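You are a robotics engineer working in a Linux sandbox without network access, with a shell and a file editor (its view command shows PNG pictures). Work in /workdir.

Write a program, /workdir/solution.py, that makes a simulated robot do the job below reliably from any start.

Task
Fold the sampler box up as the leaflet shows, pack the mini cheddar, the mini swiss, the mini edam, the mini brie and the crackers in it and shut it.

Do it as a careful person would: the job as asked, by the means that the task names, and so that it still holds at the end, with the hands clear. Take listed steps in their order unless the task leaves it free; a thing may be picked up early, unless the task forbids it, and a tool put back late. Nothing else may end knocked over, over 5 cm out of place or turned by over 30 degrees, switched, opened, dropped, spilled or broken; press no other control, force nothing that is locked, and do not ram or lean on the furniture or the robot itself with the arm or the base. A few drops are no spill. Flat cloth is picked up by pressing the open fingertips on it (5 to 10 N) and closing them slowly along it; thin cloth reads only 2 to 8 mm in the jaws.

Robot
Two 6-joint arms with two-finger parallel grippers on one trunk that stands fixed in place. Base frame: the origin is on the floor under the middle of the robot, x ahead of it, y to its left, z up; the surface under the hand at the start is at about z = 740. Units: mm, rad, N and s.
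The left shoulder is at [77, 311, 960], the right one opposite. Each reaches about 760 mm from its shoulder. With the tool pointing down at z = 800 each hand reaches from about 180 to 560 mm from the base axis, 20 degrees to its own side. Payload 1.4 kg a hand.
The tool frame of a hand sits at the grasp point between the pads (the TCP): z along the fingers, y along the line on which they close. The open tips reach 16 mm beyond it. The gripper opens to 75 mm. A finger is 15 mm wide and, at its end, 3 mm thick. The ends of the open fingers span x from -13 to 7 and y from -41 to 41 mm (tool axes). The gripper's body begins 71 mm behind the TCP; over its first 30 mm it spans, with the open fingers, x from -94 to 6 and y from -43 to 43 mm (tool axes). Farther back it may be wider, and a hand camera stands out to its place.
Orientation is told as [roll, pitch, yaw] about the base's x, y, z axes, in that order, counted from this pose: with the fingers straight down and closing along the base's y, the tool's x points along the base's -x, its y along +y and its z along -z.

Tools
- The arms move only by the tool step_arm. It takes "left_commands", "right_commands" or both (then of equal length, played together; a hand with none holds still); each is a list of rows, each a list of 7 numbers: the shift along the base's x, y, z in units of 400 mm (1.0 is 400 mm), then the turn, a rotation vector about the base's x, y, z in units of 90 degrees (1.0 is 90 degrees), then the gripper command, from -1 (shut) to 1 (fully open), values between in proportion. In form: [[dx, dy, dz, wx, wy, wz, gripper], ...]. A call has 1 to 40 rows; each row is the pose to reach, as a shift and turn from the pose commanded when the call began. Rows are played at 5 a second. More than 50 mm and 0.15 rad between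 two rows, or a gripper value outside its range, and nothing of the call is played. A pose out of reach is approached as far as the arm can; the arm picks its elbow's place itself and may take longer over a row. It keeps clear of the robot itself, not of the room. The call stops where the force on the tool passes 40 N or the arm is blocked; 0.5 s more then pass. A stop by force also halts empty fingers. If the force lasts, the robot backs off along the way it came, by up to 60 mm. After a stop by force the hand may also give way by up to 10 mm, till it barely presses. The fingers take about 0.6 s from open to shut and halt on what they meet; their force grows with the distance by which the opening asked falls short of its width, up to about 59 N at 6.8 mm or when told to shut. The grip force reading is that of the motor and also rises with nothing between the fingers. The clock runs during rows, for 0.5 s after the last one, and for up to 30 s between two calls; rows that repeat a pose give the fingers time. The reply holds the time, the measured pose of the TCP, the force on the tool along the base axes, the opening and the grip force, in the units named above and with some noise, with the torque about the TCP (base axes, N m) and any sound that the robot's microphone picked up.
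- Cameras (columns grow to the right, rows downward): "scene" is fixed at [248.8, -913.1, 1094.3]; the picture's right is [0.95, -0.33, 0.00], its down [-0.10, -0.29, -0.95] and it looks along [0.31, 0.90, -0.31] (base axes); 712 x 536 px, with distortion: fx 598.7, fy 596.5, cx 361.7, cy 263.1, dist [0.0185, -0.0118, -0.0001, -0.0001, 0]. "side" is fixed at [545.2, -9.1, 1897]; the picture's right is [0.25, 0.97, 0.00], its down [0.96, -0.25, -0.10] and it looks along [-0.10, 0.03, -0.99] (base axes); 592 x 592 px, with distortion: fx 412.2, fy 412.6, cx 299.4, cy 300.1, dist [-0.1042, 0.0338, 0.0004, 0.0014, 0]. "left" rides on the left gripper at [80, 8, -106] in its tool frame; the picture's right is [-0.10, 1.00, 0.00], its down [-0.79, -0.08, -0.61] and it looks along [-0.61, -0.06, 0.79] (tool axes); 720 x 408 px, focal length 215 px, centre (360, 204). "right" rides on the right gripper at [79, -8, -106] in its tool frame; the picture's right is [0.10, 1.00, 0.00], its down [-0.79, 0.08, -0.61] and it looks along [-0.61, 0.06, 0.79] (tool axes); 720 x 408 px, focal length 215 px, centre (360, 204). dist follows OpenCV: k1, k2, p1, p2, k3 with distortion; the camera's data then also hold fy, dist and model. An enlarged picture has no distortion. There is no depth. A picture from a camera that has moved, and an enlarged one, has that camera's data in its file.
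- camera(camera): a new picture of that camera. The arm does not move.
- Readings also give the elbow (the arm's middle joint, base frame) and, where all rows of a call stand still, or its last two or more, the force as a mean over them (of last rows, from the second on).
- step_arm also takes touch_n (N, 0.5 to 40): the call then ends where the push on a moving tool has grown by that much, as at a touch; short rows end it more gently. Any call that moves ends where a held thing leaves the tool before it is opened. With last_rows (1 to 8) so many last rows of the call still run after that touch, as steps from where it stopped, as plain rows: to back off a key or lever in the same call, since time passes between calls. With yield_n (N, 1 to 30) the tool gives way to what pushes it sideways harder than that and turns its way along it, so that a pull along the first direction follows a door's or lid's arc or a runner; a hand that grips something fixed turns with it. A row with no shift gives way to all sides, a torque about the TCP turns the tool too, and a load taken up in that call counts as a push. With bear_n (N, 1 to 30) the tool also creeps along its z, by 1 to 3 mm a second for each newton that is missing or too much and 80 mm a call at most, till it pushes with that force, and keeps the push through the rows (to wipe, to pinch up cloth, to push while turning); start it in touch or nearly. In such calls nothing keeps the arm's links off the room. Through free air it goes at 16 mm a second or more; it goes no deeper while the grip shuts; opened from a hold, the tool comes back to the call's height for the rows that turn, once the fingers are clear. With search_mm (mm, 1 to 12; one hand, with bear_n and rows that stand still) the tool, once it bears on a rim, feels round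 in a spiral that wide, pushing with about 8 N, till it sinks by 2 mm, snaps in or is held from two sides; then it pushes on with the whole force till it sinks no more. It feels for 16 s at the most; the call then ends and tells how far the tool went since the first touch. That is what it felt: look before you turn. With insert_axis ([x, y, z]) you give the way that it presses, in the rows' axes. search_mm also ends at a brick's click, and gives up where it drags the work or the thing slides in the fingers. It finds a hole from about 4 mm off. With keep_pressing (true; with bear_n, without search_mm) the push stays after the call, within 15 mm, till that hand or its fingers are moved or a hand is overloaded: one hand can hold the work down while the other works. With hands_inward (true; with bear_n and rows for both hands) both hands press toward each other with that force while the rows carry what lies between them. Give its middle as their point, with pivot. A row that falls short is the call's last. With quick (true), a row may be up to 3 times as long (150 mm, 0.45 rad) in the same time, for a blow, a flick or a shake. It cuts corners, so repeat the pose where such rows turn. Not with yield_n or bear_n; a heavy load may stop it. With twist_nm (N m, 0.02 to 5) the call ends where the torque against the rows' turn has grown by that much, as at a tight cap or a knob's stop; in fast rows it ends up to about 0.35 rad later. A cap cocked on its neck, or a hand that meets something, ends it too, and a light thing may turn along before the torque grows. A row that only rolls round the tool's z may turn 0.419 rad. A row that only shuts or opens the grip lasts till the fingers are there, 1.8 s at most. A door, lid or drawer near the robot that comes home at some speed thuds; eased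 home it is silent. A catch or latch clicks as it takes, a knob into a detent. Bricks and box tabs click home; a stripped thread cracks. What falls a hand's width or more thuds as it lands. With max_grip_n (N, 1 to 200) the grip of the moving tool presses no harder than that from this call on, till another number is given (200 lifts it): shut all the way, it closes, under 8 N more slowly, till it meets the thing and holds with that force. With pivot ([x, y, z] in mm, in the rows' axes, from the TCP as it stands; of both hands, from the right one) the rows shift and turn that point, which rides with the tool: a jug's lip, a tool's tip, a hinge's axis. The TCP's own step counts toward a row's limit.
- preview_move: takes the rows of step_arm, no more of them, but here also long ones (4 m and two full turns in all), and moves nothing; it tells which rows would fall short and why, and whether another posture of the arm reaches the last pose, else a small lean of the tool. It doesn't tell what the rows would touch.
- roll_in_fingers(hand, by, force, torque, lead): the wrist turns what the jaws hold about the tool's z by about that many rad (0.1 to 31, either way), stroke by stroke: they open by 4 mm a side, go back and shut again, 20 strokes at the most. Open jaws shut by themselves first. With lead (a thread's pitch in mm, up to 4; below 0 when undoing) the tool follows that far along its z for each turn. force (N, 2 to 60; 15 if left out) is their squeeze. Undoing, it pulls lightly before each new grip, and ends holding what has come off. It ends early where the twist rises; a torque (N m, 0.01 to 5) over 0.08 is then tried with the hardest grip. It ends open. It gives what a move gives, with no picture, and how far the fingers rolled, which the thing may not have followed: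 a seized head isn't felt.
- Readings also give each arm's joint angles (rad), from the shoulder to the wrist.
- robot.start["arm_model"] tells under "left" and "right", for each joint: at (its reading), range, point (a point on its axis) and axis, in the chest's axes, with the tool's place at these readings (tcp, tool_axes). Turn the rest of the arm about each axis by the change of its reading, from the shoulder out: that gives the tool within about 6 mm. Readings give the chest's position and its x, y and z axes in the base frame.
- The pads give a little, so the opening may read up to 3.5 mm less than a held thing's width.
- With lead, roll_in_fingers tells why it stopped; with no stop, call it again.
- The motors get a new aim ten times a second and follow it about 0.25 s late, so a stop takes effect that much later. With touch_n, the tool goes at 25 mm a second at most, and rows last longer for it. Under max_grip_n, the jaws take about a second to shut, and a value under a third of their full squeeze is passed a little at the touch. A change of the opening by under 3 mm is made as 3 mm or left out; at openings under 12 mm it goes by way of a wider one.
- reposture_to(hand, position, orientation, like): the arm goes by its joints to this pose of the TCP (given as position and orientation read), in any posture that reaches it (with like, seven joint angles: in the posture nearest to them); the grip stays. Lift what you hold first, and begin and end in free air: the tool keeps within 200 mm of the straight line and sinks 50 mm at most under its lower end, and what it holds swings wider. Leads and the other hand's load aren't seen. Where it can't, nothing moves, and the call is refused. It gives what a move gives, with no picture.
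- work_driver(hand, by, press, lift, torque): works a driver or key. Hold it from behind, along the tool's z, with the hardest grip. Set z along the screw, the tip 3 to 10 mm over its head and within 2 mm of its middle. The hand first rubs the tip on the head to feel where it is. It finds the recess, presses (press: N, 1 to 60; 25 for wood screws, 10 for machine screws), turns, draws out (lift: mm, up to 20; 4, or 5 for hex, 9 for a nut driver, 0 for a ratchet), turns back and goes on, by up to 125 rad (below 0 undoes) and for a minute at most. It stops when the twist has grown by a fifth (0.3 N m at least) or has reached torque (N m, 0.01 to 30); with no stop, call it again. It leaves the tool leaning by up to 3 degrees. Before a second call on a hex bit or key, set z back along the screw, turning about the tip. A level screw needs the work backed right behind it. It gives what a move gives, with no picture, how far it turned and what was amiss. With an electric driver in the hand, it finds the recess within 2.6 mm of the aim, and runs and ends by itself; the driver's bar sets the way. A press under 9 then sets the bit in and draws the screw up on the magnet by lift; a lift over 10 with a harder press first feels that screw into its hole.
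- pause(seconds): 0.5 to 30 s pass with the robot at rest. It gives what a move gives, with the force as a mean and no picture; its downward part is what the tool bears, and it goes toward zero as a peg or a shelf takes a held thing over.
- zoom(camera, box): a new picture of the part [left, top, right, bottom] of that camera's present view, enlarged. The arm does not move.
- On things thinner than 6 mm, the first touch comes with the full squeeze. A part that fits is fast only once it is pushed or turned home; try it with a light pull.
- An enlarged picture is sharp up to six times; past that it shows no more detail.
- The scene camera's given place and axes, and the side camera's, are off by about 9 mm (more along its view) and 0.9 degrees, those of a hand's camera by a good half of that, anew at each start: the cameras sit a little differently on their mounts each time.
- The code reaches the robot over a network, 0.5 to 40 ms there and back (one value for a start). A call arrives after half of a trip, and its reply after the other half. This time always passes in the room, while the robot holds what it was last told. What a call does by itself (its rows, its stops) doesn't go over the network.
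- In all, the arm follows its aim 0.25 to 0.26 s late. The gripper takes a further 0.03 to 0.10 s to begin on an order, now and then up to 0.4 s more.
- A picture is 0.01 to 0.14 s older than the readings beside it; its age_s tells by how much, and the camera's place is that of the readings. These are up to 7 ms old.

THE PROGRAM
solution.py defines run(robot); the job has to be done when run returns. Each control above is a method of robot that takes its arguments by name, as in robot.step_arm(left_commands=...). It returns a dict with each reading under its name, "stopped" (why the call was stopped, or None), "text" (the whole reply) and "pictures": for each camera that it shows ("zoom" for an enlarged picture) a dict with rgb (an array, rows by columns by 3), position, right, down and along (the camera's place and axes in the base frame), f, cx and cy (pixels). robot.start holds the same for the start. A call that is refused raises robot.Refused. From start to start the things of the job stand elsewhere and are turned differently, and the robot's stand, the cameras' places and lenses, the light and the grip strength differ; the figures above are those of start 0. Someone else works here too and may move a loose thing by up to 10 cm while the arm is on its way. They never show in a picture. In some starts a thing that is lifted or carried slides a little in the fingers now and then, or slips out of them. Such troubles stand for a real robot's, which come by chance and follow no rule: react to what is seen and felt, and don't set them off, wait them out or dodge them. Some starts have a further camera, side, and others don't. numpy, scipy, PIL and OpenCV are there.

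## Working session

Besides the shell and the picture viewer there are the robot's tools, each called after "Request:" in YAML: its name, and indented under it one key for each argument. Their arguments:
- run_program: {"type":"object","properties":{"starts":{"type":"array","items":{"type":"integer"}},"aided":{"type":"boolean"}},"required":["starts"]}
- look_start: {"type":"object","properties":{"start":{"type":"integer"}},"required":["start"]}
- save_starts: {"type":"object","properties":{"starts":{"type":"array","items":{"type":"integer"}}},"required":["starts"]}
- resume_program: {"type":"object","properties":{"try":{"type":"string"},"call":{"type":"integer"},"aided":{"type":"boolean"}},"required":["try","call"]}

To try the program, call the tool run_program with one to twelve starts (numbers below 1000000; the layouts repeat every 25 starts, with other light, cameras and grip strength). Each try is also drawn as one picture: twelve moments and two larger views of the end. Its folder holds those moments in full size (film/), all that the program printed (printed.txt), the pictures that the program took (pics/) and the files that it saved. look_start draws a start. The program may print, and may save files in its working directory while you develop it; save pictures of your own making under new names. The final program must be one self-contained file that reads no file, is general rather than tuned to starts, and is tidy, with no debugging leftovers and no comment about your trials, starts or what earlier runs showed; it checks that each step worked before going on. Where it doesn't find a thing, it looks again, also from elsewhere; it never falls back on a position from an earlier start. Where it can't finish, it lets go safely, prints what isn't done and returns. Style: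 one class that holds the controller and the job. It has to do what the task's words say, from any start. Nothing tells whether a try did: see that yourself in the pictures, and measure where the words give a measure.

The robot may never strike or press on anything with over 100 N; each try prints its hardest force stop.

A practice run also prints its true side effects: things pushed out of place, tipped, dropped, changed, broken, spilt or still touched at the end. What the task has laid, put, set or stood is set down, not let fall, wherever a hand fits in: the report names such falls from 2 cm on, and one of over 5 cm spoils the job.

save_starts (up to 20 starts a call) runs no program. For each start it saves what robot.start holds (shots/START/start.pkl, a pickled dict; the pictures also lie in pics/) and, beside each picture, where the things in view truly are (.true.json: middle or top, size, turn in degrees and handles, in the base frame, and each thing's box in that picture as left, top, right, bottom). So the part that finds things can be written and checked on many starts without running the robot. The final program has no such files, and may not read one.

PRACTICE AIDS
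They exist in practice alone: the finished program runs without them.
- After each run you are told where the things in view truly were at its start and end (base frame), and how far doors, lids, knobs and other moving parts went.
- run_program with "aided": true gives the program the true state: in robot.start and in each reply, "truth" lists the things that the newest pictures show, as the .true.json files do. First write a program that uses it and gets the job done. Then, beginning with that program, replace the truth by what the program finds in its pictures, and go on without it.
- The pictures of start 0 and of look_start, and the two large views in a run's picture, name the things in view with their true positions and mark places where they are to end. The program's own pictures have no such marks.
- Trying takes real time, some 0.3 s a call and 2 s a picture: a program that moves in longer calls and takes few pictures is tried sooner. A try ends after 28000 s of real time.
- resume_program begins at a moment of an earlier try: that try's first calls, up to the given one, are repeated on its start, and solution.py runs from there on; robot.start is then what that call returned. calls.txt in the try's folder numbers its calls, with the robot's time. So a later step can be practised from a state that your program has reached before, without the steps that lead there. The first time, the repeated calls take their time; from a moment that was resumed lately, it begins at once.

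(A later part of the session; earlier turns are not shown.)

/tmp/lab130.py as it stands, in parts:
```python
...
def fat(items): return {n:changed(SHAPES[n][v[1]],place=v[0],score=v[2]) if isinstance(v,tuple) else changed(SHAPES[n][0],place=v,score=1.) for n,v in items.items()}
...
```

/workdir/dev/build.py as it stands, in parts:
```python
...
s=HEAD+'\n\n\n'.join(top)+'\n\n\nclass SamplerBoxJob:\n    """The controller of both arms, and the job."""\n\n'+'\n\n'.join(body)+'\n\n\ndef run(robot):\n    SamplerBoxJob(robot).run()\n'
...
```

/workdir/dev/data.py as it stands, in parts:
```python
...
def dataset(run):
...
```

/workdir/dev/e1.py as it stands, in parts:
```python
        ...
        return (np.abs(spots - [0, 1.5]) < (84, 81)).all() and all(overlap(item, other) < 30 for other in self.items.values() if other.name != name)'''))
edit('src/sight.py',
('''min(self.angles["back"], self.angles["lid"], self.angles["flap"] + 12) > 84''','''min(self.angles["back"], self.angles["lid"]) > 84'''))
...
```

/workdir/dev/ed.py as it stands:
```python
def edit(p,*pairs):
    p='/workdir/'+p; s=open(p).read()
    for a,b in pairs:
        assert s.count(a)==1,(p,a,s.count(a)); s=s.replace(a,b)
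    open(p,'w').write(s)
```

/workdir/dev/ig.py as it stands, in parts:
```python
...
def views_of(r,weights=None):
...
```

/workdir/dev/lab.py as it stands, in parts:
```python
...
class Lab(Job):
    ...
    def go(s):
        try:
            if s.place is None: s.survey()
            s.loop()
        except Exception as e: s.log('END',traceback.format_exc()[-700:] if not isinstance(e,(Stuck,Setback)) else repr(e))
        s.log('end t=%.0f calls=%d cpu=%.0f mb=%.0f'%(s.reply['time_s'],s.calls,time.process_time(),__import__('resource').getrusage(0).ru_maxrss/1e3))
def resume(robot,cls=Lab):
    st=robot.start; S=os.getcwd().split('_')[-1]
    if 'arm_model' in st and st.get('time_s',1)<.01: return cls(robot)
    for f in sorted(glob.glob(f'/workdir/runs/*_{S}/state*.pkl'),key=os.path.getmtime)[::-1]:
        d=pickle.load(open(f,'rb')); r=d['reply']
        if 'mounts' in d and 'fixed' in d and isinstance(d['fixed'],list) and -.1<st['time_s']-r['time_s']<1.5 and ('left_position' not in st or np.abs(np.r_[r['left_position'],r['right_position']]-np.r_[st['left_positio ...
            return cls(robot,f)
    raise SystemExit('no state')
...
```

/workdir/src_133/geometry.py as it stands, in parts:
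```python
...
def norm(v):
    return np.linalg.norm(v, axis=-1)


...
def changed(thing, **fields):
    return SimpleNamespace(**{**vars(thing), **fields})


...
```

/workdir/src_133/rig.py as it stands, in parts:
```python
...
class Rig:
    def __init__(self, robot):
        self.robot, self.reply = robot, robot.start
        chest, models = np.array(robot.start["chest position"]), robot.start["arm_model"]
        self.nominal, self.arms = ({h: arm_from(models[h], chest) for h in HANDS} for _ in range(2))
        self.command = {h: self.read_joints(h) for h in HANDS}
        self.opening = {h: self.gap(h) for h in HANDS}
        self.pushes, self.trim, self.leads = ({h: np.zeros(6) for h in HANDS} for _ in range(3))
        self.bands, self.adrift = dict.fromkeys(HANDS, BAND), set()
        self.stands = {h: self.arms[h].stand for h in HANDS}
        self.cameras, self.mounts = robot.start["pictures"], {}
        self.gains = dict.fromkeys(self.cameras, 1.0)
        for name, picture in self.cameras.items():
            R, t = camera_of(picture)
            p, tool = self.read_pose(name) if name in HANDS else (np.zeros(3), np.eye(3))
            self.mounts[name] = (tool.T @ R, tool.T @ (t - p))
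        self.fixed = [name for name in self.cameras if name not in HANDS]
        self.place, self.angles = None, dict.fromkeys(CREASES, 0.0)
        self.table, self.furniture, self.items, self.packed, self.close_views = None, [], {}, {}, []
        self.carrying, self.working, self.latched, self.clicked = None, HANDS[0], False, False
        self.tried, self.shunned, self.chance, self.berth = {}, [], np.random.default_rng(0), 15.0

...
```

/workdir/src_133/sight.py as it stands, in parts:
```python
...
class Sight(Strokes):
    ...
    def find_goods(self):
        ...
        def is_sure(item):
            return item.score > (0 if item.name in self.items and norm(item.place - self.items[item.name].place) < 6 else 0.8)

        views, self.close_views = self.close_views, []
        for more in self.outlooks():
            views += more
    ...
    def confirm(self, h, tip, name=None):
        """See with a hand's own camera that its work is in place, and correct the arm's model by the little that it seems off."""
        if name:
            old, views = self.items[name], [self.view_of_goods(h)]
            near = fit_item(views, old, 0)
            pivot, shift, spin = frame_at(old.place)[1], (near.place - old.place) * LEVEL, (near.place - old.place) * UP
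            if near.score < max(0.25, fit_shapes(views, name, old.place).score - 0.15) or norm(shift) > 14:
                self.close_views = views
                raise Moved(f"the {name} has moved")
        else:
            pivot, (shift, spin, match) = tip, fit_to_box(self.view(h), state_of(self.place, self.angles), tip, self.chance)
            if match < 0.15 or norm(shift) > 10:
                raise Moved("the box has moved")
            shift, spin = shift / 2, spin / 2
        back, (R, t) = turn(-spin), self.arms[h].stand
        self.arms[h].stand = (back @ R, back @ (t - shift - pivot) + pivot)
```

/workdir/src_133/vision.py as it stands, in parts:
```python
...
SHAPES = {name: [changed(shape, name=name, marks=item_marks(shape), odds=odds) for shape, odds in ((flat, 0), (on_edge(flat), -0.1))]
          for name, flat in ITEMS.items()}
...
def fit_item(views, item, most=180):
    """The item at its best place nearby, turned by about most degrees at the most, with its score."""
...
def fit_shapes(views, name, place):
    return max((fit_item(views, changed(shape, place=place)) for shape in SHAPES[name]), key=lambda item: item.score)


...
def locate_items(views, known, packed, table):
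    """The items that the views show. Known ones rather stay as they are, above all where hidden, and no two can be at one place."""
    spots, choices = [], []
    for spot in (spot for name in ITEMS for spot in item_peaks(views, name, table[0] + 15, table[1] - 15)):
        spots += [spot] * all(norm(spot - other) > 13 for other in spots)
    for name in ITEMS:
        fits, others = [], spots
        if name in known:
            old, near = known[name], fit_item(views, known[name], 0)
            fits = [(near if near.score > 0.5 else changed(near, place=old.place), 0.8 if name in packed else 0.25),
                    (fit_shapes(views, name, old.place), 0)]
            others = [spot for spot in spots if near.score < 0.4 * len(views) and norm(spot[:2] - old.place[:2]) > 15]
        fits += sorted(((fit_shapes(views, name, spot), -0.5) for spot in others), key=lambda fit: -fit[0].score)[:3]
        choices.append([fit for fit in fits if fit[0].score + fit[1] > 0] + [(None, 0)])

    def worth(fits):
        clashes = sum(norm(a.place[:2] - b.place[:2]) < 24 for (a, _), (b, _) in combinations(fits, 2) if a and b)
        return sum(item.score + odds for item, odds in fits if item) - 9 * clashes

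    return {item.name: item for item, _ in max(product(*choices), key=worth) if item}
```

```bash
cd /workdir; cat dev/lab.py | sed -n 1,200p | cut -c1-220
```

```text
import os,sys
os.environ.setdefault('OMP_NUM_THREADS','1'); os.environ.setdefault('OPENBLAS_NUM_THREADS','1')
sys.path.insert(0,os.environ.get('SRC','/workdir/src'))
from job import *
import pickle,time,glob,traceback
cv2.setNumThreads(1)
np.set_printoptions(precision=1,suppress=True,linewidth=220)
TRUE={'front wall':'front','wall top':'top','inner wall':'inner','back wall':'back','lid':'lid','lid flap':'flap',
 'right side':'side+','left side':'side-','right front ear':'front ear+','left front ear':'front ear-','right back ear':'back ear+','left back ear':'back ear-','right lid wing':'wing+','left lid wing':'wing-'}
SH={n:n.replace('front ear','fe').replace('back ear','be').replace('side','s').replace('wing','w') for n in CREASES}
def fa(a): return ' '.join(f'{SH[n]}={v:.0f}' for n,v in a.items() if abs(v)>2.5)
def fp(p): return f'({p[0]:.0f},{p[1]:.0f},{np.degrees(p[2])%360:.0f})'
def fs(o): return f"{o.hand[0]}{o.margin:.1f} "+','.join(f"{k[:3]}={np.round(v).astype(int)}".replace(' ','_') for k,v in o.pick.items())
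def brief(t): return re.sub(r'stopped in |the |hand is |force on the tool passed its limit at | hand|arm was |[;(] ?(the readings|the comm|hand on).*','',t)[:60]
def slim(items): return {n:(i.place,int(i.height>23),i.score) for n,i in items.items()}
def fat(items): return {n:changed(SHAPES[n][v[1]],place=v[0],score=v[2]) if isinstance(v,tuple) else changed(SHAPES[n][0],place=v,score=1.) for n,v in items.items()}
class Lab(Job):
    aided=True; stop_after=None; rich=True
    def __init__(s,robot,state=None):
        s.clicked=s.latched=False; s.packed={}; s.seen=None; s.told={}; s.truth={}; s.calls=0; s.shots=[]; s.notes=[]; s.cpu=0
        if state:
            s.__dict__.update(pickle.load(open(state,'rb'))); s.robot=robot
            s.items={n:p if hasattr(p,'place') else changed(SHAPES[n][0],place=p,score=1.) for n,p in s.items.items()}
            if not hasattr(s,'close_views'): s.close_views=[]
            if not hasattr(s,'berth'): s.berth=15.
            if 'left_position' in robot.start: s.reply=robot.start
        else: super().__init__(robot)
    def log(s,*a):
        with open('log.txt','a') as f: print(*a,file=f)
    def call(s,name,**a):
        try: r=super().call(name,**a)
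        finally: s.calls+=1
        for t in r.get('truth') or []: s.truth[t['name'].replace('sampler box ','')]=t
        for l in r['text'].split('\n'):
            if 'heard' in l: s.notes.append(f'[{s.calls} {l[:40]}]')
        if r.get('stopped'): s.notes.append(f"[{s.calls} STOP {brief(r['stopped'])}]")
        if name=='preview_move' and 'short' in r['text']: s.notes.append(f"[{s.calls} {r['text'][:170]}]")
        if name=='step_arm':
            with open('moves.pkl','ab') as f: pickle.dump(dict(n=s.calls,t=r['time_s'],place=s.place,**{h:dict(cmd=s.command[h].copy(),q=s.read_joints(h),F=np.array(r[h+'_contact_force']),T=np.array(r[h+'_torque']),pose=
        return r
    def look(s,name,points=None,margin=12):
        pic,pose=super().look(name,points,margin)
        s.shots.append(dict(n=s.calls,cam=name,zoom=points is not None,pose=pose,gains=s.gains.get(name,1.),meta={k:v for k,v in pic.items() if k!='rgb'})); return pic,pose
    def save(s):
        pickle.dump({k:v for k,v in s.__dict__.items() if k not in('robot','close_views','stop_after','rich','aided','around','watch','names','cams','chunk','span')},open(f'state{s.calls}.pkl','wb'))
    def mine(s,t):
        R,d,a=s.bias; return np.r_[R@np.array(t['centre'][:2])+d,rad(t['yaw'])+a]
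    def true_state(s):
        T=s.truth; box=s.mine(T['sampler box']) if 'sampler box' in T else None
        return box,{TRUE[n]:t['now'] for n,t in T.items() if n in TRUE and 'now' in t},{n.split()[-1]:s.mine(t) for n,t in T.items() if n.split()[-1] in ITEMS and 'goal' not in n}
    def record(s,kind,**more):
        with open('obs.pkl','ab') as f: pickle.dump(dict(kind=kind,shots=s.shots,place=s.place,angles=dict(s.angles),items=slim(s.items),packed=dict(s.packed),truth=s.true_state() if s.truth else None,raw=s.truth,
            balls=[arm_balls(s.arms[h],s.joints(h)) for h in HANDS],hands=[hand_balls(*s.pose(h),s.gap(h)) for h in HANDS],table=s.table,furniture=s.furniture,**more),f)
    def survey(s):
        super().survey(); s.log('survey t=%.0f'%s.reply['time_s'],fp(s.place),'table',s.table[0,0],'gains',*[np.round(g,2).tolist() for g in s.gains.values() if np.ptp(np.log(g*np.ones(3)))>.25])
        if s.truth:
            T=s.truth['sampler box']; a=wrapped(s.place[2]-rad(T['yaw'])); R=turn(UP*a)[:2,:2]; s.bias=(R,s.place[:2]-R@np.array(T['centre'][:2]),a)
    def find_box(s):
        s.shots=[]; s.truth={}; guess=(s.place,dict(s.angles)); super().find_box()
        s.record('observe',guess=guess); moved=s.place-guess[0]; moved[2]=np.degrees(wrapped(moved[2]))
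        news={n:v for n,v in s.angles.items() if abs(v-s.told.get(n,0))>4}; s.told.update(news); wrong=[]
        if s.truth:
            box,a,_=s.true_state(); mine={**s.angles,'inner':s.angles['inner']+s.angles['top']}
            if 'inner' in a: a['inner']=a['inner']+a['top'] if 'top' in a else mine['inner']
            wrong=[f'TRUE {SH[n]}={v:.0f}' for n,v in a.items() if n!='top' and abs(v-mine[n])>6]
            if box is not None and norm(box[:2]-s.place[:2])>3: wrong.append('TRUE '+fp(box))
        s.log('   ->',*([fp(s.place),'off',moved] if np.abs(moved).max()>2.5 else []),*[f'{SH[n]}={v:.0f}' for n,v in news.items()],*wrong,*s.notes); s.notes=[]
    def find_goods(s):
        s.shots=[]; s.truth={}; old=dict(s.items); super().find_goods(); out=[]
        s.record('goods',old=slim(old))
        if len(s.shots)>4: out.append(f'{len(s.shots)} views')
        out+=[f'{n} lost' for n in ITEMS if n not in s.items]+[f'{n} off {norm((p.place-old[n].place)[:2]):.0f}' for n,p in s.items.items() if n in old and norm((p.place-old[n].place)[:2])>7]+[f'{n} on edge' for n,p in s
        if s.truth:
            for n,p in s.true_state()[2].items():
                k=len(ITEMS[n].turns); e=(s.items[n].place if n in s.items else p)-p; e[2]=np.degrees(wrapped(k*e[2])/k)
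                if norm(e[:2])>6 or abs(e[2])>9: out.append(f'WRONG {n} {e}')
            out+=[f"{n} tilt {t['tilt']}" for n,t in s.truth.items() if t.get('tilt',0)>2.5 and n not in TRUE]
        if out: s.log('     goods:',*out)
    def confirm(s,h,tip,item=None):
        s.shots=[]; s.truth={}; p0,R0=s.pose(h); q=s.joints(h)
        try: super().confirm(h,tip,item)
        finally:
            p,R=s.pose(h); d=p+R@R0.T@(tip-p0)-tip; s.record('confirm',item=item,h=h,tip=tip,q=q,stand=s.stands[h],d=d,spin=turn_of(R@R0.T))
            if norm(d)>3.5: s.notes.append(f'[fix {h[0]} {d.round()}]'.replace('.',''))
    def follow(s,strokes,*a,**k):
        super().follow(strokes,*a,**k); h=next(iter(strokes))
        if sys._getframe(1).f_code.co_name in('clamp','cradle') and s.opening[h]<ITEMS['brie'].width: s.notes.append(f"{s.opening[h]:.1f}/{s.gap(h):.1f}/{s.reply[h+'_finger_force']:.1f}")
        if sys._getframe(1).f_code.co_name=='roll' and len(strokes[h])==4 and k.get('patience')==0: s.notes.append('REPASS')
        if sys._getframe(1).f_code.co_name=='lift' and len(strokes[h])>5: s.notes.append(f'nip:{s.gap(h):.0f}')
    def approach(s,stroke):
        try: super().approach(stroke)
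        finally:
            m=norm(s.miss(stroke.hand,stroke.keys[1]))
            if m>3: s.notes.append(f'[settle {m:.0f}]')
    def attempt(s,label,plan,action,*a,**k):
        s.log(f'@{s.mark} t={s.reply["time_s"]:.0f} {label} {plan.score:.1f}',' | '.join(fs(o) for o in plan.strokes))
        super().attempt(label,plan,action,*a,**k)
    def retreat(s):
        s.log('   SETBACK',s.calls,brief(str(sys.exc_info()[1])),'/'.join(f.name for f in traceback.extract_tb(sys.exc_info()[2]) if f.name not in('loop','work','advance','attempt')),*s.notes); s.notes=[]
        p,R=s.pose(s.working); pts=p+110*np.vstack([np.eye(3),-np.eye(3)])*[1,1,.6]
        if not isinstance(sys.exc_info()[1],Moved) and p[2]<TABLE+200: cv2.imwrite(f'sb{s.calls}.jpg',np.vstack([np.hstack([cv2.resize(s.look(n,None if n in HANDS else pts)[0]['rgb'],(600,400)) for n in row]) for row in 
        super().retreat()
    def work(s):
        s.mark=s.calls; s.save()
        if s.stop_after and s.stop_after(s): return False
        return super().work()
    def go(s):
        try:
            if s.place is None: s.survey()
            s.loop()
        except Exception as e: s.log('END',traceback.format_exc()[-700:] if not isinstance(e,(Stuck,Setback)) else repr(e))
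        s.log('end t=%.0f calls=%d cpu=%.0f mb=%.0f'%(s.reply['time_s'],s.calls,time.process_time(),__import__('resource').getrusage(0).ru_maxrss/1e3))
def resume(robot,cls=Lab):
    st=robot.start; S=os.getcwd().split('_')[-1]
    if 'arm_model' in st and st.get('time_s',1)<.01: return cls(robot)
    for f in sorted(glob.glob(f'/workdir/runs/*_{S}/state*.pkl'),key=os.path.getmtime)[::-1]:
        d=pickle.load(open(f,'rb')); r=d['reply']
        if 'mounts' in d and 'fixed' in d and isinstance(d['fixed'],list) and -.1<st['time_s']-r['time_s']<1.5 and ('left_position' not in st or np.abs(np.r_[r['left_position'],r['right_position']]-np.r_[st['left_positio
            return cls(robot,f)
    raise SystemExit('no state')
def offline(path,cls=Lab):
    class R: pass
    r=R(); r.start={}; return cls(r,path)
def records(path):
    out=[]
    with open(path,'rb') as f:
        while True:
            try: out.append(pickle.load(f))
            except EOFError: return out
class Watch(Lab):
    """Pictures and truth after each follow() of the named methods."""
    watch=(); chunk=2; cams=('scene',); around=None; names=None
    def peek(s,tag,k=None,h=None):
        s.truth={}
        c=s.around(s) if s.around else s.spot('base',0,0); pts=c+s.span*np.vstack([np.eye(3),-np.eye(3)])*[1,1,.5]
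        for name in s.cams: pic,_=s.look(name,pts); cv2.imwrite(f'w{s.calls:04d}_{name}.png',pic['rgb'][...,::-1])
        s.look('side',pts)
        box,a,_=s.true_state(); A=frame_at(s.place)[0]; m=s.miss(h,k)@A if k else ''
        d='' if box is None else np.r_[((box-s.place)*LEVEL)@A[:,:2],np.degrees(wrapped(box[2]-s.place[2]))]
        s.log('    ',s.calls,tag,fa({n:v for n,v in a.items() if s.names is None or n in s.names}),'box',d,'miss',m,'F',np.array(s.reply[h+'_contact_force'])@A,'gap %.1f/%.0f'%(s.gap(h),s.reply[h+'_finger_force']),*s.not
    span=130
    def follow(s,strokes,hold=0,*a,**o):
        names=[f.name for f in traceback.extract_stack()]
        if names[-2] not in s.watch: return super().follow(strokes,hold,*a,**o)
        n=max(map(len,strokes.values()))
        for i in range(0,n,s.chunk):
            part={h:k[i:i+s.chunk] or k[-1:] for h,k in strokes.items()}; h=next(iter(part))
            try: super().follow(part,hold*(i+s.chunk>=n),*a,**o)
            finally: s.peek('want '+fa({n:float(np.squeeze(v)) for n,v in part[h][-1].angles.items()})+' |',part[h][-1],h)
```

```bash
cd /workdir; python - <<'E'
import sys; sys.path.insert(0,'dev')
from ed import edit
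edit('src/rig.py',("self.packed, self.close_views = None, [], {}, {}, []","self.packed, self.doubts = None, [], {}, {}, {}"))
edit('src/sight.py',
("""            return item.score > (0 if item.name in self.items and norm(item.place - self.items[item.name].place) < 6 else 0.8)

        views, self.close_views = self.close_views, []
""","""            stays = item.name in self.items and norm(item.place - self.items[item.name].place) < 6
            return item.score > (0 if stays and item.name not in doubted else 0.8)

        doubted, views, self.doubts = set(self.doubts), list(self.doubts.values()), {}
"""),
("                self.close_views = views\n","                self.doubts[name] = views[0]\n"))
edit('src/vision.py',("""                    (fit_shapes(views, name, old.place), 0)]""","""                    (fit_shapes(views, name, near.place), 0)]"""))
edit('dev/lab.py',("if not hasattr(s,'close_views'): s.close_views=[]","s.doubts={}"),("'robot','close_views',","'robot','close_views','doubts',"))
E
diff -r src_133 src -x __pycache__; cd dev; python t625.py | tail -5; python ig.py 134_start625 131_start616 131_start604 132_start645 > /tmp/ig_after.txt 2>&1; diff /tmp/ig_before.txt /tmp/ig_after.txt; ls ../runs | grep -E '^(125|130|131|132|134)_' | tr '\n' ' '
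```

```text
diff -r -x __pycache__ src_133/rig.py src/rig.py
22c22
<         self.table, self.furniture, self.items, self.packed, self.close_views = None, [], {}, {}, []
---
>         self.table, self.furniture, self.items, self.packed, self.doubts = None, [], {}, {}, {}
diff -r -x __pycache__ src_133/sight.py src/sight.py
170c170,171
<             return item.score > (0 if item.name in self.items and norm(item.place - self.items[item.name].place) < 6 else 0.8)
---
>             stays = item.name in self.items and norm(item.place - self.items[item.name].place) < 6
>             return item.score > (0 if stays and item.name not in doubted else 0.8)
172c173
<         views, self.close_views = self.close_views, []
---
>         doubted, views, self.doubts = set(self.doubts), list(self.doubts.values()), {}
195c196
<                 self.close_views = views
---
>                 self.doubts[name] = views[0]
diff -r -x __pycache__ src_133/vision.py src/vision.py
497c497
<                     (fit_shapes(views, name, old.place), 0)]
---
>                     (fit_shapes(views, name, near.place), 0)]
crackers [359.8 -27.5   6.3] -0.01 22.0
edam [475.3 186.6  -1.1] 0.71 44.63360340869584
swiss [ 390.3 -450.4    1.1] 0.92 22.0
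brie [535.5 454.5  -1.3] 0.39 22.0
cheddar [408.9 423.3   1.9] 0.77 22.0
125_start425 125_start426 125_start428 125_start430 125_start431 125_start433 125_start434 125_start435 125_start442 125_start446 130_start103 130_start426 130_start428 131_start602 131_start604 131_start607 131_start611 131_start612 131_start613 131_start614 131_start615 131_start616 131_start618 132_start625 132_start628 132_start642 132_start644 132_start645 132_start647 132_start648 132_start649 134_start625 134_start628 134_start642 134_start644 134_start647 134_start648 
```

```bash
cd /workdir/dev; L="130_start103 130_start426 130_start428 132_start649 134_start628 134_start642 134_start644 134_start647 134_start648 $(ls ../runs | grep -E '^111_' | tr '\n' ' ')"; (SRC=/workdir/src_133 timeout 550 python ig.py $L > /tmp/b.txt 2>&1 &  timeout 550 python ig.py $L > /tmp/a.txt 2>&1; wait); wc -l /tmp/a.txt /tmp/b.txt; diff /tmp/b.txt /tmp/a.txt | cut -c1-230 | head -40; ls ../runs/134_start625 | grep -E 'state18' | tr '\n' ' '; grep -n -A3 -E '^@179|^@18[0-4]' ../runs/134_start625/log.txt | cut -c1-250 | head -20
```

```text
  101 /tmp/a.txt
  100 /tmp/b.txt
  201 total
55c55
< 2107 swiss [-2.4  0.6 -2.9] s0.4 tilt 0  | cheddar [ 5.3  0.3 -0.9] s0.7 tilt 0 
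---
> 2107 edam [ 5.2 13.  -0.9] s0.6 tilt 0  | swiss [-2.4  0.6 -2.9] s0.4 tilt 0  | cheddar [ 5.3  0.3 -0.9] s0.7 tilt 0 
93a94
> 240 cheddar [-1.5  0.7 15.2] s1.6 tilt 0 
state1836.pkl state184.pkl state1852.pkl state1866.pkl state1880.pkl state1894.pkl 8:@184 t=169 move the swiss 4.6 r4.4 pla=[_348_-404____0],gri=[__1___0_-14] | r5.5 pla=[_395_-456____1],gri=[__1___0_-14]
9-   -> [fix r [1 7 0]] 42.0/52.7/0.1 42.0/46.4/6.8
10-     goods: swiss off 8
11-@223 t=209 move the cheddar 4.5 l4.7 pla=[359_291__-2],gri=[-1__0__0] | l5.0 pla=[412_414___2],gri=[-1__0__0]
--
91:@1792 t=1466 pack the edam 4.3 l3.6 pla=[493_224__-2],gri=[_-1_-15_-14] | l2.0 pla=[359__68___3],gri=[_-1_-15_-14]
92-   SETBACK 1826 row 7 (left): held thing left tool pack/carry/set_down/travel/play 42.0/51.7/0.1 42.0/46.4/5.1 [1820 STOP row 7 (left): held thing left tool]
93-   ->
94-     goods: WRONG edam [ 20.8  37.6 -37. ] WRONG brie [4.8 4.4 2. ] mini edam tilt 90
95:@1836 t=1500 pack the edam 3.8 l4.5 pla=[493_224__-2],gri=[_-1___0_-14] | l1.3 pla=[358__69___3],gri=[_-1___0_-14]
96-   SETBACK 1846 edam has moved pack/carry/arrive/confirm/confirm
97-   ->
98-     goods: WRONG edam [ 20.8  37.6 -37. ] WRONG brie [4.8 4.4 2. ] mini edam tilt 90
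```

```bash
cd /workdir/dev; grep -n -E '^==|^2107|^240 ' /tmp/a.txt | grep -B1 -E ':2107|:240 '; cat > t_c.py <<'E'
from ig import *
run,n,name=sys.argv[1],int(sys.argv[2]),sys.argv[3]
R=dataset(run); r=[r for r in R if r['kind']=='goods' and r['shots'] and r['shots'][0]['n']==n][0]
print([(s['cam'],s['n']) for s in r['shots']], 'true',r['truth'][2][name], 'result then',r['items'][name])
r=dict(r,shots=r['shots'][:6]); V=views_of(r); old=fat(r['old'])[name]; near=fit_item(V,old,0)
for l,i in(('old',old),('near',near),('shapes old',fit_shapes(V,name,old.place)),('shapes near',fit_shapes(V,name,near.place))): print(l,i.place[:2],round(np.degrees(i.place[2])),round(i.score,2),i.height)
E
```

```text
49:== 134_start647
55:2107 edam [ 5.2 13.  -0.9] s0.6 tilt 0  | swiss [-2.4  0.6 -2.9] s0.4 tilt 0  | cheddar [ 5.3  0.3 -0.9] s0.7 tilt 0 
--
92:== 111_start322
94:240 cheddar [-1.5  0.7 15.2] s1.6 tilt 0 
```

```bash
cd /workdir/dev; python t_c.py 134_start647 2107 edam; python t_c.py 111_start322 240 cheddar
```

```text
[('scene', 2107), ('scene', 2108), ('left', 2109), ('right', 2110)] true [413.3 406.4  -1.4] result then (array([417. , 407. ,  -1.4]), 0, np.float64(0.878911174514898))
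old [393.4 459.4] -65 0.77 22.0
near [413.4 439.4] -77 0.01 22.0
shapes old [413.4 439.4] -66 -0.0 22.0
shapes near [418.4 419.4] -83 0.55 22.0
[('scene', 240), ('side', 241)] true [550.5 222.3   1.5] result then (array([550. , 223. ,   1.5]), 0, np.float64(2.573459431020397))
old [509. 256.] 86 1.93 22.0
near [529. 236.] 100 -0.14 22.0
shapes old [529. 236.] -26 0.1 22.0
shapes near [549. 223.] -81 1.6 22.0
```

```bash
cd /workdir; python - <<'E'
import sys; sys.path.insert(0,'dev')
from ed import edit
edit('src/vision.py',("(fit_shapes(views, name, near.place), 0)]","(fit_shapes(views, name, old.place), 0)]"),
("""    return max((fit_item(views, changed(shape, place=place)) for shape in SHAPES[name]), key=lambda item: item.score)
""",'''    """The item in its best shape, followed from a place to where its evidence leads."""
    for _ in range(4):
        item = max((fit_item(views, changed(shape, place=place)) for shape in SHAPES[name]), key=lambda item: item.score)
        if item.score < 0.05 or norm(item.place[:2] - place[:2]) < 14:
            break
        place = item.place
    return item
'''))
E
cd dev; python t625.py | tail -5; L="130_start103 130_start426 130_start428 132_start649 134_start628 134_start642 134_start644 134_start647 134_start648 $(ls ../runs | grep -E '^111_' | tr '\n' ' ')"; (python ig.py 134_start625 131_start616 131_start604 132_start645 > /tmp/ig_after.txt 2>&1 &  timeout 550 python ig.py $L > /tmp/a.txt 2>&1; wait); diff /tmp/b.txt /tmp/a.txt | cut -c1-230 | head -40;  diff /tmp/ig_before.txt /tmp/ig_after.txt | cut -c1-200 | head -12
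```

```text
crackers [359.8 -27.5   6.3] -0.01 22.0
edam [473.3 187.6  -1. ] 0.7 44.63360340869584
swiss [ 390.3 -450.4    1.1] 0.92 22.0
brie [535.5 454.5  -1.3] 0.39 22.0
cheddar [408.9 423.3   1.9] 0.77 22.0
3c3
< 77 confirm crackers moved REALLY -0.04 0.05 [-36.2  46.8  -1.7] [-16.2  32.8  -3.7] tilt 0
---
> 77 confirm crackers moved REALLY -0.04 0.99 [-36.2  46.8  -1.7] [-16.2  32.8  -3.7] tilt 0
37c37
< 908 confirm edam moved REALLY 0.86 0.81 [ 16.2 -24.9  -9.2] [-2.8 -4.9  2.8] tilt 0
---
> 908 confirm edam moved REALLY 0.86 1.07 [ 16.2 -24.9  -9.2] [-2.8 -4.9  2.8] tilt 0
93c93
< 229 confirm cheddar moved REALLY 0.25 0.24 [-41.5  33.7   2.2] [-21.5  13.7  18.2] tilt 0
---
> 229 confirm cheddar moved REALLY 0.25 1.06 [-41.5  33.7   2.2] [-21.5  13.7  18.2] tilt 0
8,11c8,11
< 1846 confirm edam moved REALLY 0.14 0.31 [ 20.8  37.6 -37. ] [ 12.8  20.6 -45. ] tilt 90
< 1860 confirm edam moved REALLY 0.16 0.16 [ 20.8  37.6 -37. ] [  3.8  17.6 -27. ] tilt 90
< 1874 confirm edam moved REALLY 0.09 0.23 [ 20.8  37.6 -37. ] [  0.8  23.6 -53. ] tilt 90
< 1888 confirm edam moved REALLY 0.30 0.30 [ 20.8  37.6 -37. ] [ 15.8  17.6 -39. ] tilt 90
---
> 1846 confirm edam moved REALLY 0.14 0.70 [ 20.8  37.6 -37. ] [ 12.8  20.6 -45. ] tilt 90
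> 1860 confirm edam moved REALLY 0.16 0.72 [ 20.8  37.6 -37. ] [  3.8  17.6 -27. ] tilt 90
> 1874 confirm edam moved REALLY 0.09 1.00 [ 20.8  37.6 -37. ] [  0.8  23.6 -53. ] tilt 90
> 1888 confirm edam moved REALLY 0.30 0.74 [ 20.8  37.6 -37. ] [ 15.8  17.6 -39. ] tilt 90
13,16c13,16
< 1916 confirm edam moved REALLY 0.14 0.14 [ 20.8  37.6 -37. ] [ 17.8  17.6 -45. ] tilt 90
```

```bash
cd /workdir; cat > solution.py <<'E'
import sys; sys.path.insert(0,'/workdir/dev')
from lab import *
def run(robot):
    resume(robot).go()
E
cd dev; python dry.py 3 2>&1 | tail -4 | cut -c1-200; sed -n '1834,1838p' ../runs/134_start625/calls.txt | cut -c1-120
```

```text
3 57s 36 l f [move swiss 2.5] [move cheddar 5.0] → l f → f f → f f [move brie 2.8] → l → r c r p l f l f l f r f → p p p p p [shut lid 0.8]
1834 1494.7 s step_arm
1835 1494.8 s preview_move
1836 1498.5 s step_arm
1837 1499.2 s reposture_to
1838 1500.0 s reposture_to
```

Request:
resume_program:
  try: "134_start625"
  call: 1836
  aided: true

```text
start 625: the program ran to its end; ended at 1804 s after 384 calls; force stops 0; side effects: none; picture: runs/135_start625/film.png
truly, at the start (base frame, mm): sampler box middle [439.0, -1.0, 741.0], turned 148.0 degrees; mini cheddar middle [345.0, 285.0, 751.0], turned -123.0 degrees; sampler box inside top [438.0, -2.0, 743.0], turned 148.0 degrees; mini swiss middle [327.0, -412.0, 751.0], turned -27.0 degrees; mini edam middle [714.0, 122.0, 751.0], turned -161.0 degrees; mini brie middle [581.0, 319.0, 751.0], turned -156.0 degrees; crackers middle [579.0, -403.0, 751.0], turned -84.0 degrees; sampler box lid middle [308.0, -215.0, 741.0], turned to 0.0 degrees (shut 90.0, open 0.0); sampler box right front ear middle [401.0, 172.0, 741.0], turned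 to -0.0 degrees (shut 90.0, open 0.0); sampler box back wall middle [372.0, -110.0, 741.0], turned to -0.0 degrees (shut 90.0, open 0.0); sampler box right side middle [334.0, 64.0, 741.0], turned to 0.0 degrees (shut 90.0, open 0.0); sampler box left lid wing middle [402.0, -277.0, 741.0], turned to 0.0 degrees (shut 90.0, open 0.0); sampler box right lid wing middle [209.0, -159.0, 741.0], turned to 0.0 degrees (shut 90.0, open 0.0); sampler box left back ear middle [477.0, -174.0, 741.0], turned to 0.0 degrees (shut 90.0, open 0.0); sampler box lid flap middle [246.0, -316.0, 741.0], turned to 0.0 degrees (shut 90.0, open 0.0); sampler box front wall middle [507.0, 108.0, 741.0], turned to -0.0 degrees (shut 90.0, open 0.0)
truly, at the end (base frame, mm): sampler box middle [383.0, 17.0, 741.0], turned -179.0 degrees; mini cheddar middle [394.0, 15.0, 754.0], turned -179.0 degrees; sampler box inside top [383.0, 15.0, 743.0], turned -179.0 degrees; mini swiss middle [423.0, -30.0, 754.0], turned 1.0 degrees; mini edam middle [339.0, 63.0, 754.0], turned 178.0 degrees; mini brie middle [421.0, 62.0, 754.0], turned 0.0 degrees; crackers middle [343.0, -34.0, 754.0], turned 2.0 degrees; sampler box wall top middle [381.0, 115.0, 795.0], turned to 80.1 degrees (shut 90.0, open 0.0); sampler box right front ear middle [314.0, 114.0, 768.0], turned to 89.6 degrees (shut 90.0, open 0.0); sampler box front wall middle [381.0, 118.0, 768.0], turned to 89.6 degrees (shut 90.0, open 0.0); sampler box inner wall middle [381.0, 111.0, 770.0], turned to 99.0 degrees (shut 90.0, open 0.0); sampler box lid flap middle [381.0, 108.0, 766.0], turned to 88.4 degrees (shut 90.0, open 0.0); sampler box right back ear middle [317.0, -83.0, 768.0], turned to 89.7 degrees (shut 90.0, open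 0.0); sampler box left front ear middle [448.0, 116.0, 768.0], turned to 89.6 degrees (shut 90.0, open 0.0); sampler box back wall middle [384.0, -85.0, 768.0], turned to 90.1 degrees (shut 90.0, open 0.0); sampler box left back ear middle [451.0, -81.0, 768.0], turned to 89.7 degrees (shut 90.0, open 0.0)
truly, parts that move: sampler box lid turns from 90 (shut) to 0 (open) degrees: 0 at the start, -1.8 to 91.9 on the way, 91.9 at the end; sampler box right front ear turns from 90 (shut) to 0 (open) degrees: -0 at the start, -51.4 to 172 on the way, 89.6 at the end; sampler box back wall turns from 90 (shut) to 0 (open) degrees: -0 at the start, -0.5 to 90.5 on the way, 90.1 at the end; sampler box right side turns from 90 (shut) to 0 (open) degrees: 0 at the start, 0 to 154.2 on the way, 89.4 at the end; sampler box left lid wing turns from 90 (shut) to 0 (open) degrees: 0 at the start, 0 to 172 on the way, 92.1 at the end; sampler box right lid wing turns from 90 (shut) to 0 (open) degrees: 0 at the start, 0 to 172 on the way, 88.1 at the end; sampler box left back ear turns from 90 (shut) to 0 (open) degrees: 0 at the start, -75.3 to 172 on the way, 89.7 at the end; sampler box lid flap turns from 90 (shut) to 0 (open) degrees: 0 at the start, 0 to 115 on the way, 88.4 at the end
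```

```bash
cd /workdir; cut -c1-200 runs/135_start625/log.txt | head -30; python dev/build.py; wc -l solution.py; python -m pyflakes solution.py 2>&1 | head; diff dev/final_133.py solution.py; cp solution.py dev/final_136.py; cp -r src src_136
```

```text
   ->
     goods: WRONG edam [ 20.8  37.6 -37. ] WRONG brie [4.8 4.4 2. ] mini edam tilt 90
@1836 t=1500 pack the edam 3.8 l4.5 pla=[493_224__-2],gri=[_-1___0_-14] | l1.3 pla=[357__68___3],gri=[_-1___0_-14]
   SETBACK 1846 edam has moved pack/carry/arrive/confirm/confirm
   ->
     goods: edam off 41 edam on edge WRONG brie [ 4.8  4.4 -2. ] mini edam tilt 90
@1852 t=1516 pack the edam 4.4 l2.8 pla=[474_188__-1],gri=[_1_23__0] | l4.4 pla=[441_-27___6],gri=[_1_23__0]
   SETBACK 1890 row 12 (left): held thing left tool pack/carry/set_down/travel/play [fix l [0 6 0]] 18.0/29.0/0.1 18.0/21.8/6.2 [1884 STOP row 12 (left): held thing left tool]
   ->
     goods: edam off 47 WRONG brie [ 4.8  4.4 -4. ]
@1900 t=1560 pack the edam 3.5 l4.2 pla=[476_235__-4],gri=[_-1_-15_-14] | l2.0 pla=[358__68___3],gri=[_-1_-15_-14]
   -> [settle 7] 42.0/53.5/0.0 42.0/46.0/21.6
     goods: edam off 11 WRONG cheddar [ 2.6  6.5 -2. ] WRONG edam [ 1.1 12.6  8.5] WRONG brie [ 4.8  4.4 -4. ]
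@1949 t=1601 pack the swiss 3.6 r4.3 pla=[_390_-450____1],gri=[__1__33_-14] | r1.2 pla=[441_-26___6],gri=[__1__33_-14]
   -> [fix r [-2  8  0]] 42.0/55.4/0.7 42.0/46.2/4.6
     goods: WRONG cheddar [ 2.6  7.5 -0. ] WRONG edam [ 1.  12.9  8.1] WRONG brie [ 4.8  4.4 -4. ]
@1996 t=1639 pack the brie 3.7 l4.0 pla=[536_455__-1],gri=[_1_33_14] | l1.4 pla=[441__68___6],gri=[_1_33_14]
   -> [fix l [-2  7 -0]] 44.0/56.3/0.2 44.0/48.3/5.7
     goods: brie off 11 WRONG edam [ 1.3 11.7  8.3] WRONG brie [ 0.2 11.8 -2.7]
@2035 t=1672 pack the cheddar 4.3 l4.8 pla=[409_422___2],gri=[-1__0__0] | l1.6 pla=[411__20___3],gri=[-1__0__0]
   -> [fix l [-2  4  0]] 36.0/48.1/0.1 36.0/39.9/5.4
     goods: brie off 12 WRONG edam [ 0.8 13.7  4.3] WRONG brie [-11.2  15.8 -14.7]
@2078 t=1708 shut the lid 3.5 r1.3 alo=62,fli=-1,ske=0,lea=45,pit=20 | l3.3 til=38,spi=315,ske=0 | l1.2 alo=-50,fli=1,pit=0,lea=36 | r4.6 til=38,spi=180,ske=0
   -> (399,26,181) off [-0.5  4.3  1.1] back=91 lid=87 flap=24 be+=78 w+=80 be-=82 w-=36 TRUE flap=88 TRUE be+=90 TRUE be-=90 TRUE (399,23,182)
end t=1804 calls=2220 cpu=46 mb=246
2568 lines
2568 solution.py
python3.13: No module named pyflakes
935c935,941
<     return max((fit_item(views, changed(shape, place=place)) for shape in SHAPES[name]), key=lambda item: item.score)
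---
>     """The item in its best shape, followed from a place to where its evidence leads."""
>     for _ in range(4):
>         item = max((fit_item(views, changed(shape, place=place)) for shape in SHAPES[name]), key=lambda item: item.score)
>         if item.score < 0.05 or norm(item.place[:2] - place[:2]) < 14:
>             break
>         place = item.place
>     return item
1009c1015
<         self.table, self.furniture, self.items, self.packed, self.close_views = None, [], {}, {}, []
---
>         self.table, self.furniture, self.items, self.packed, self.doubts = None, [], {}, {}, {}
1990c1996,1997
<             return item.score > (0 if item.name in self.items and norm(item.place - self.items[item.name].place) < 6 else 0.8)
---
>             stays = item.name in self.items and norm(item.place - self.items[item.name].place) < 6
>             return item.score > (0 if stays and item.name not in doubted else 0.8)
1992c1999
<         views, self.close_views = self.close_views, []
---
>         doubted, views, self.doubts = set(self.doubts), list(self.doubts.values()), {}
2015c2022
<                 self.close_views = views
---
>                 self.doubts[name] = views[0]
```

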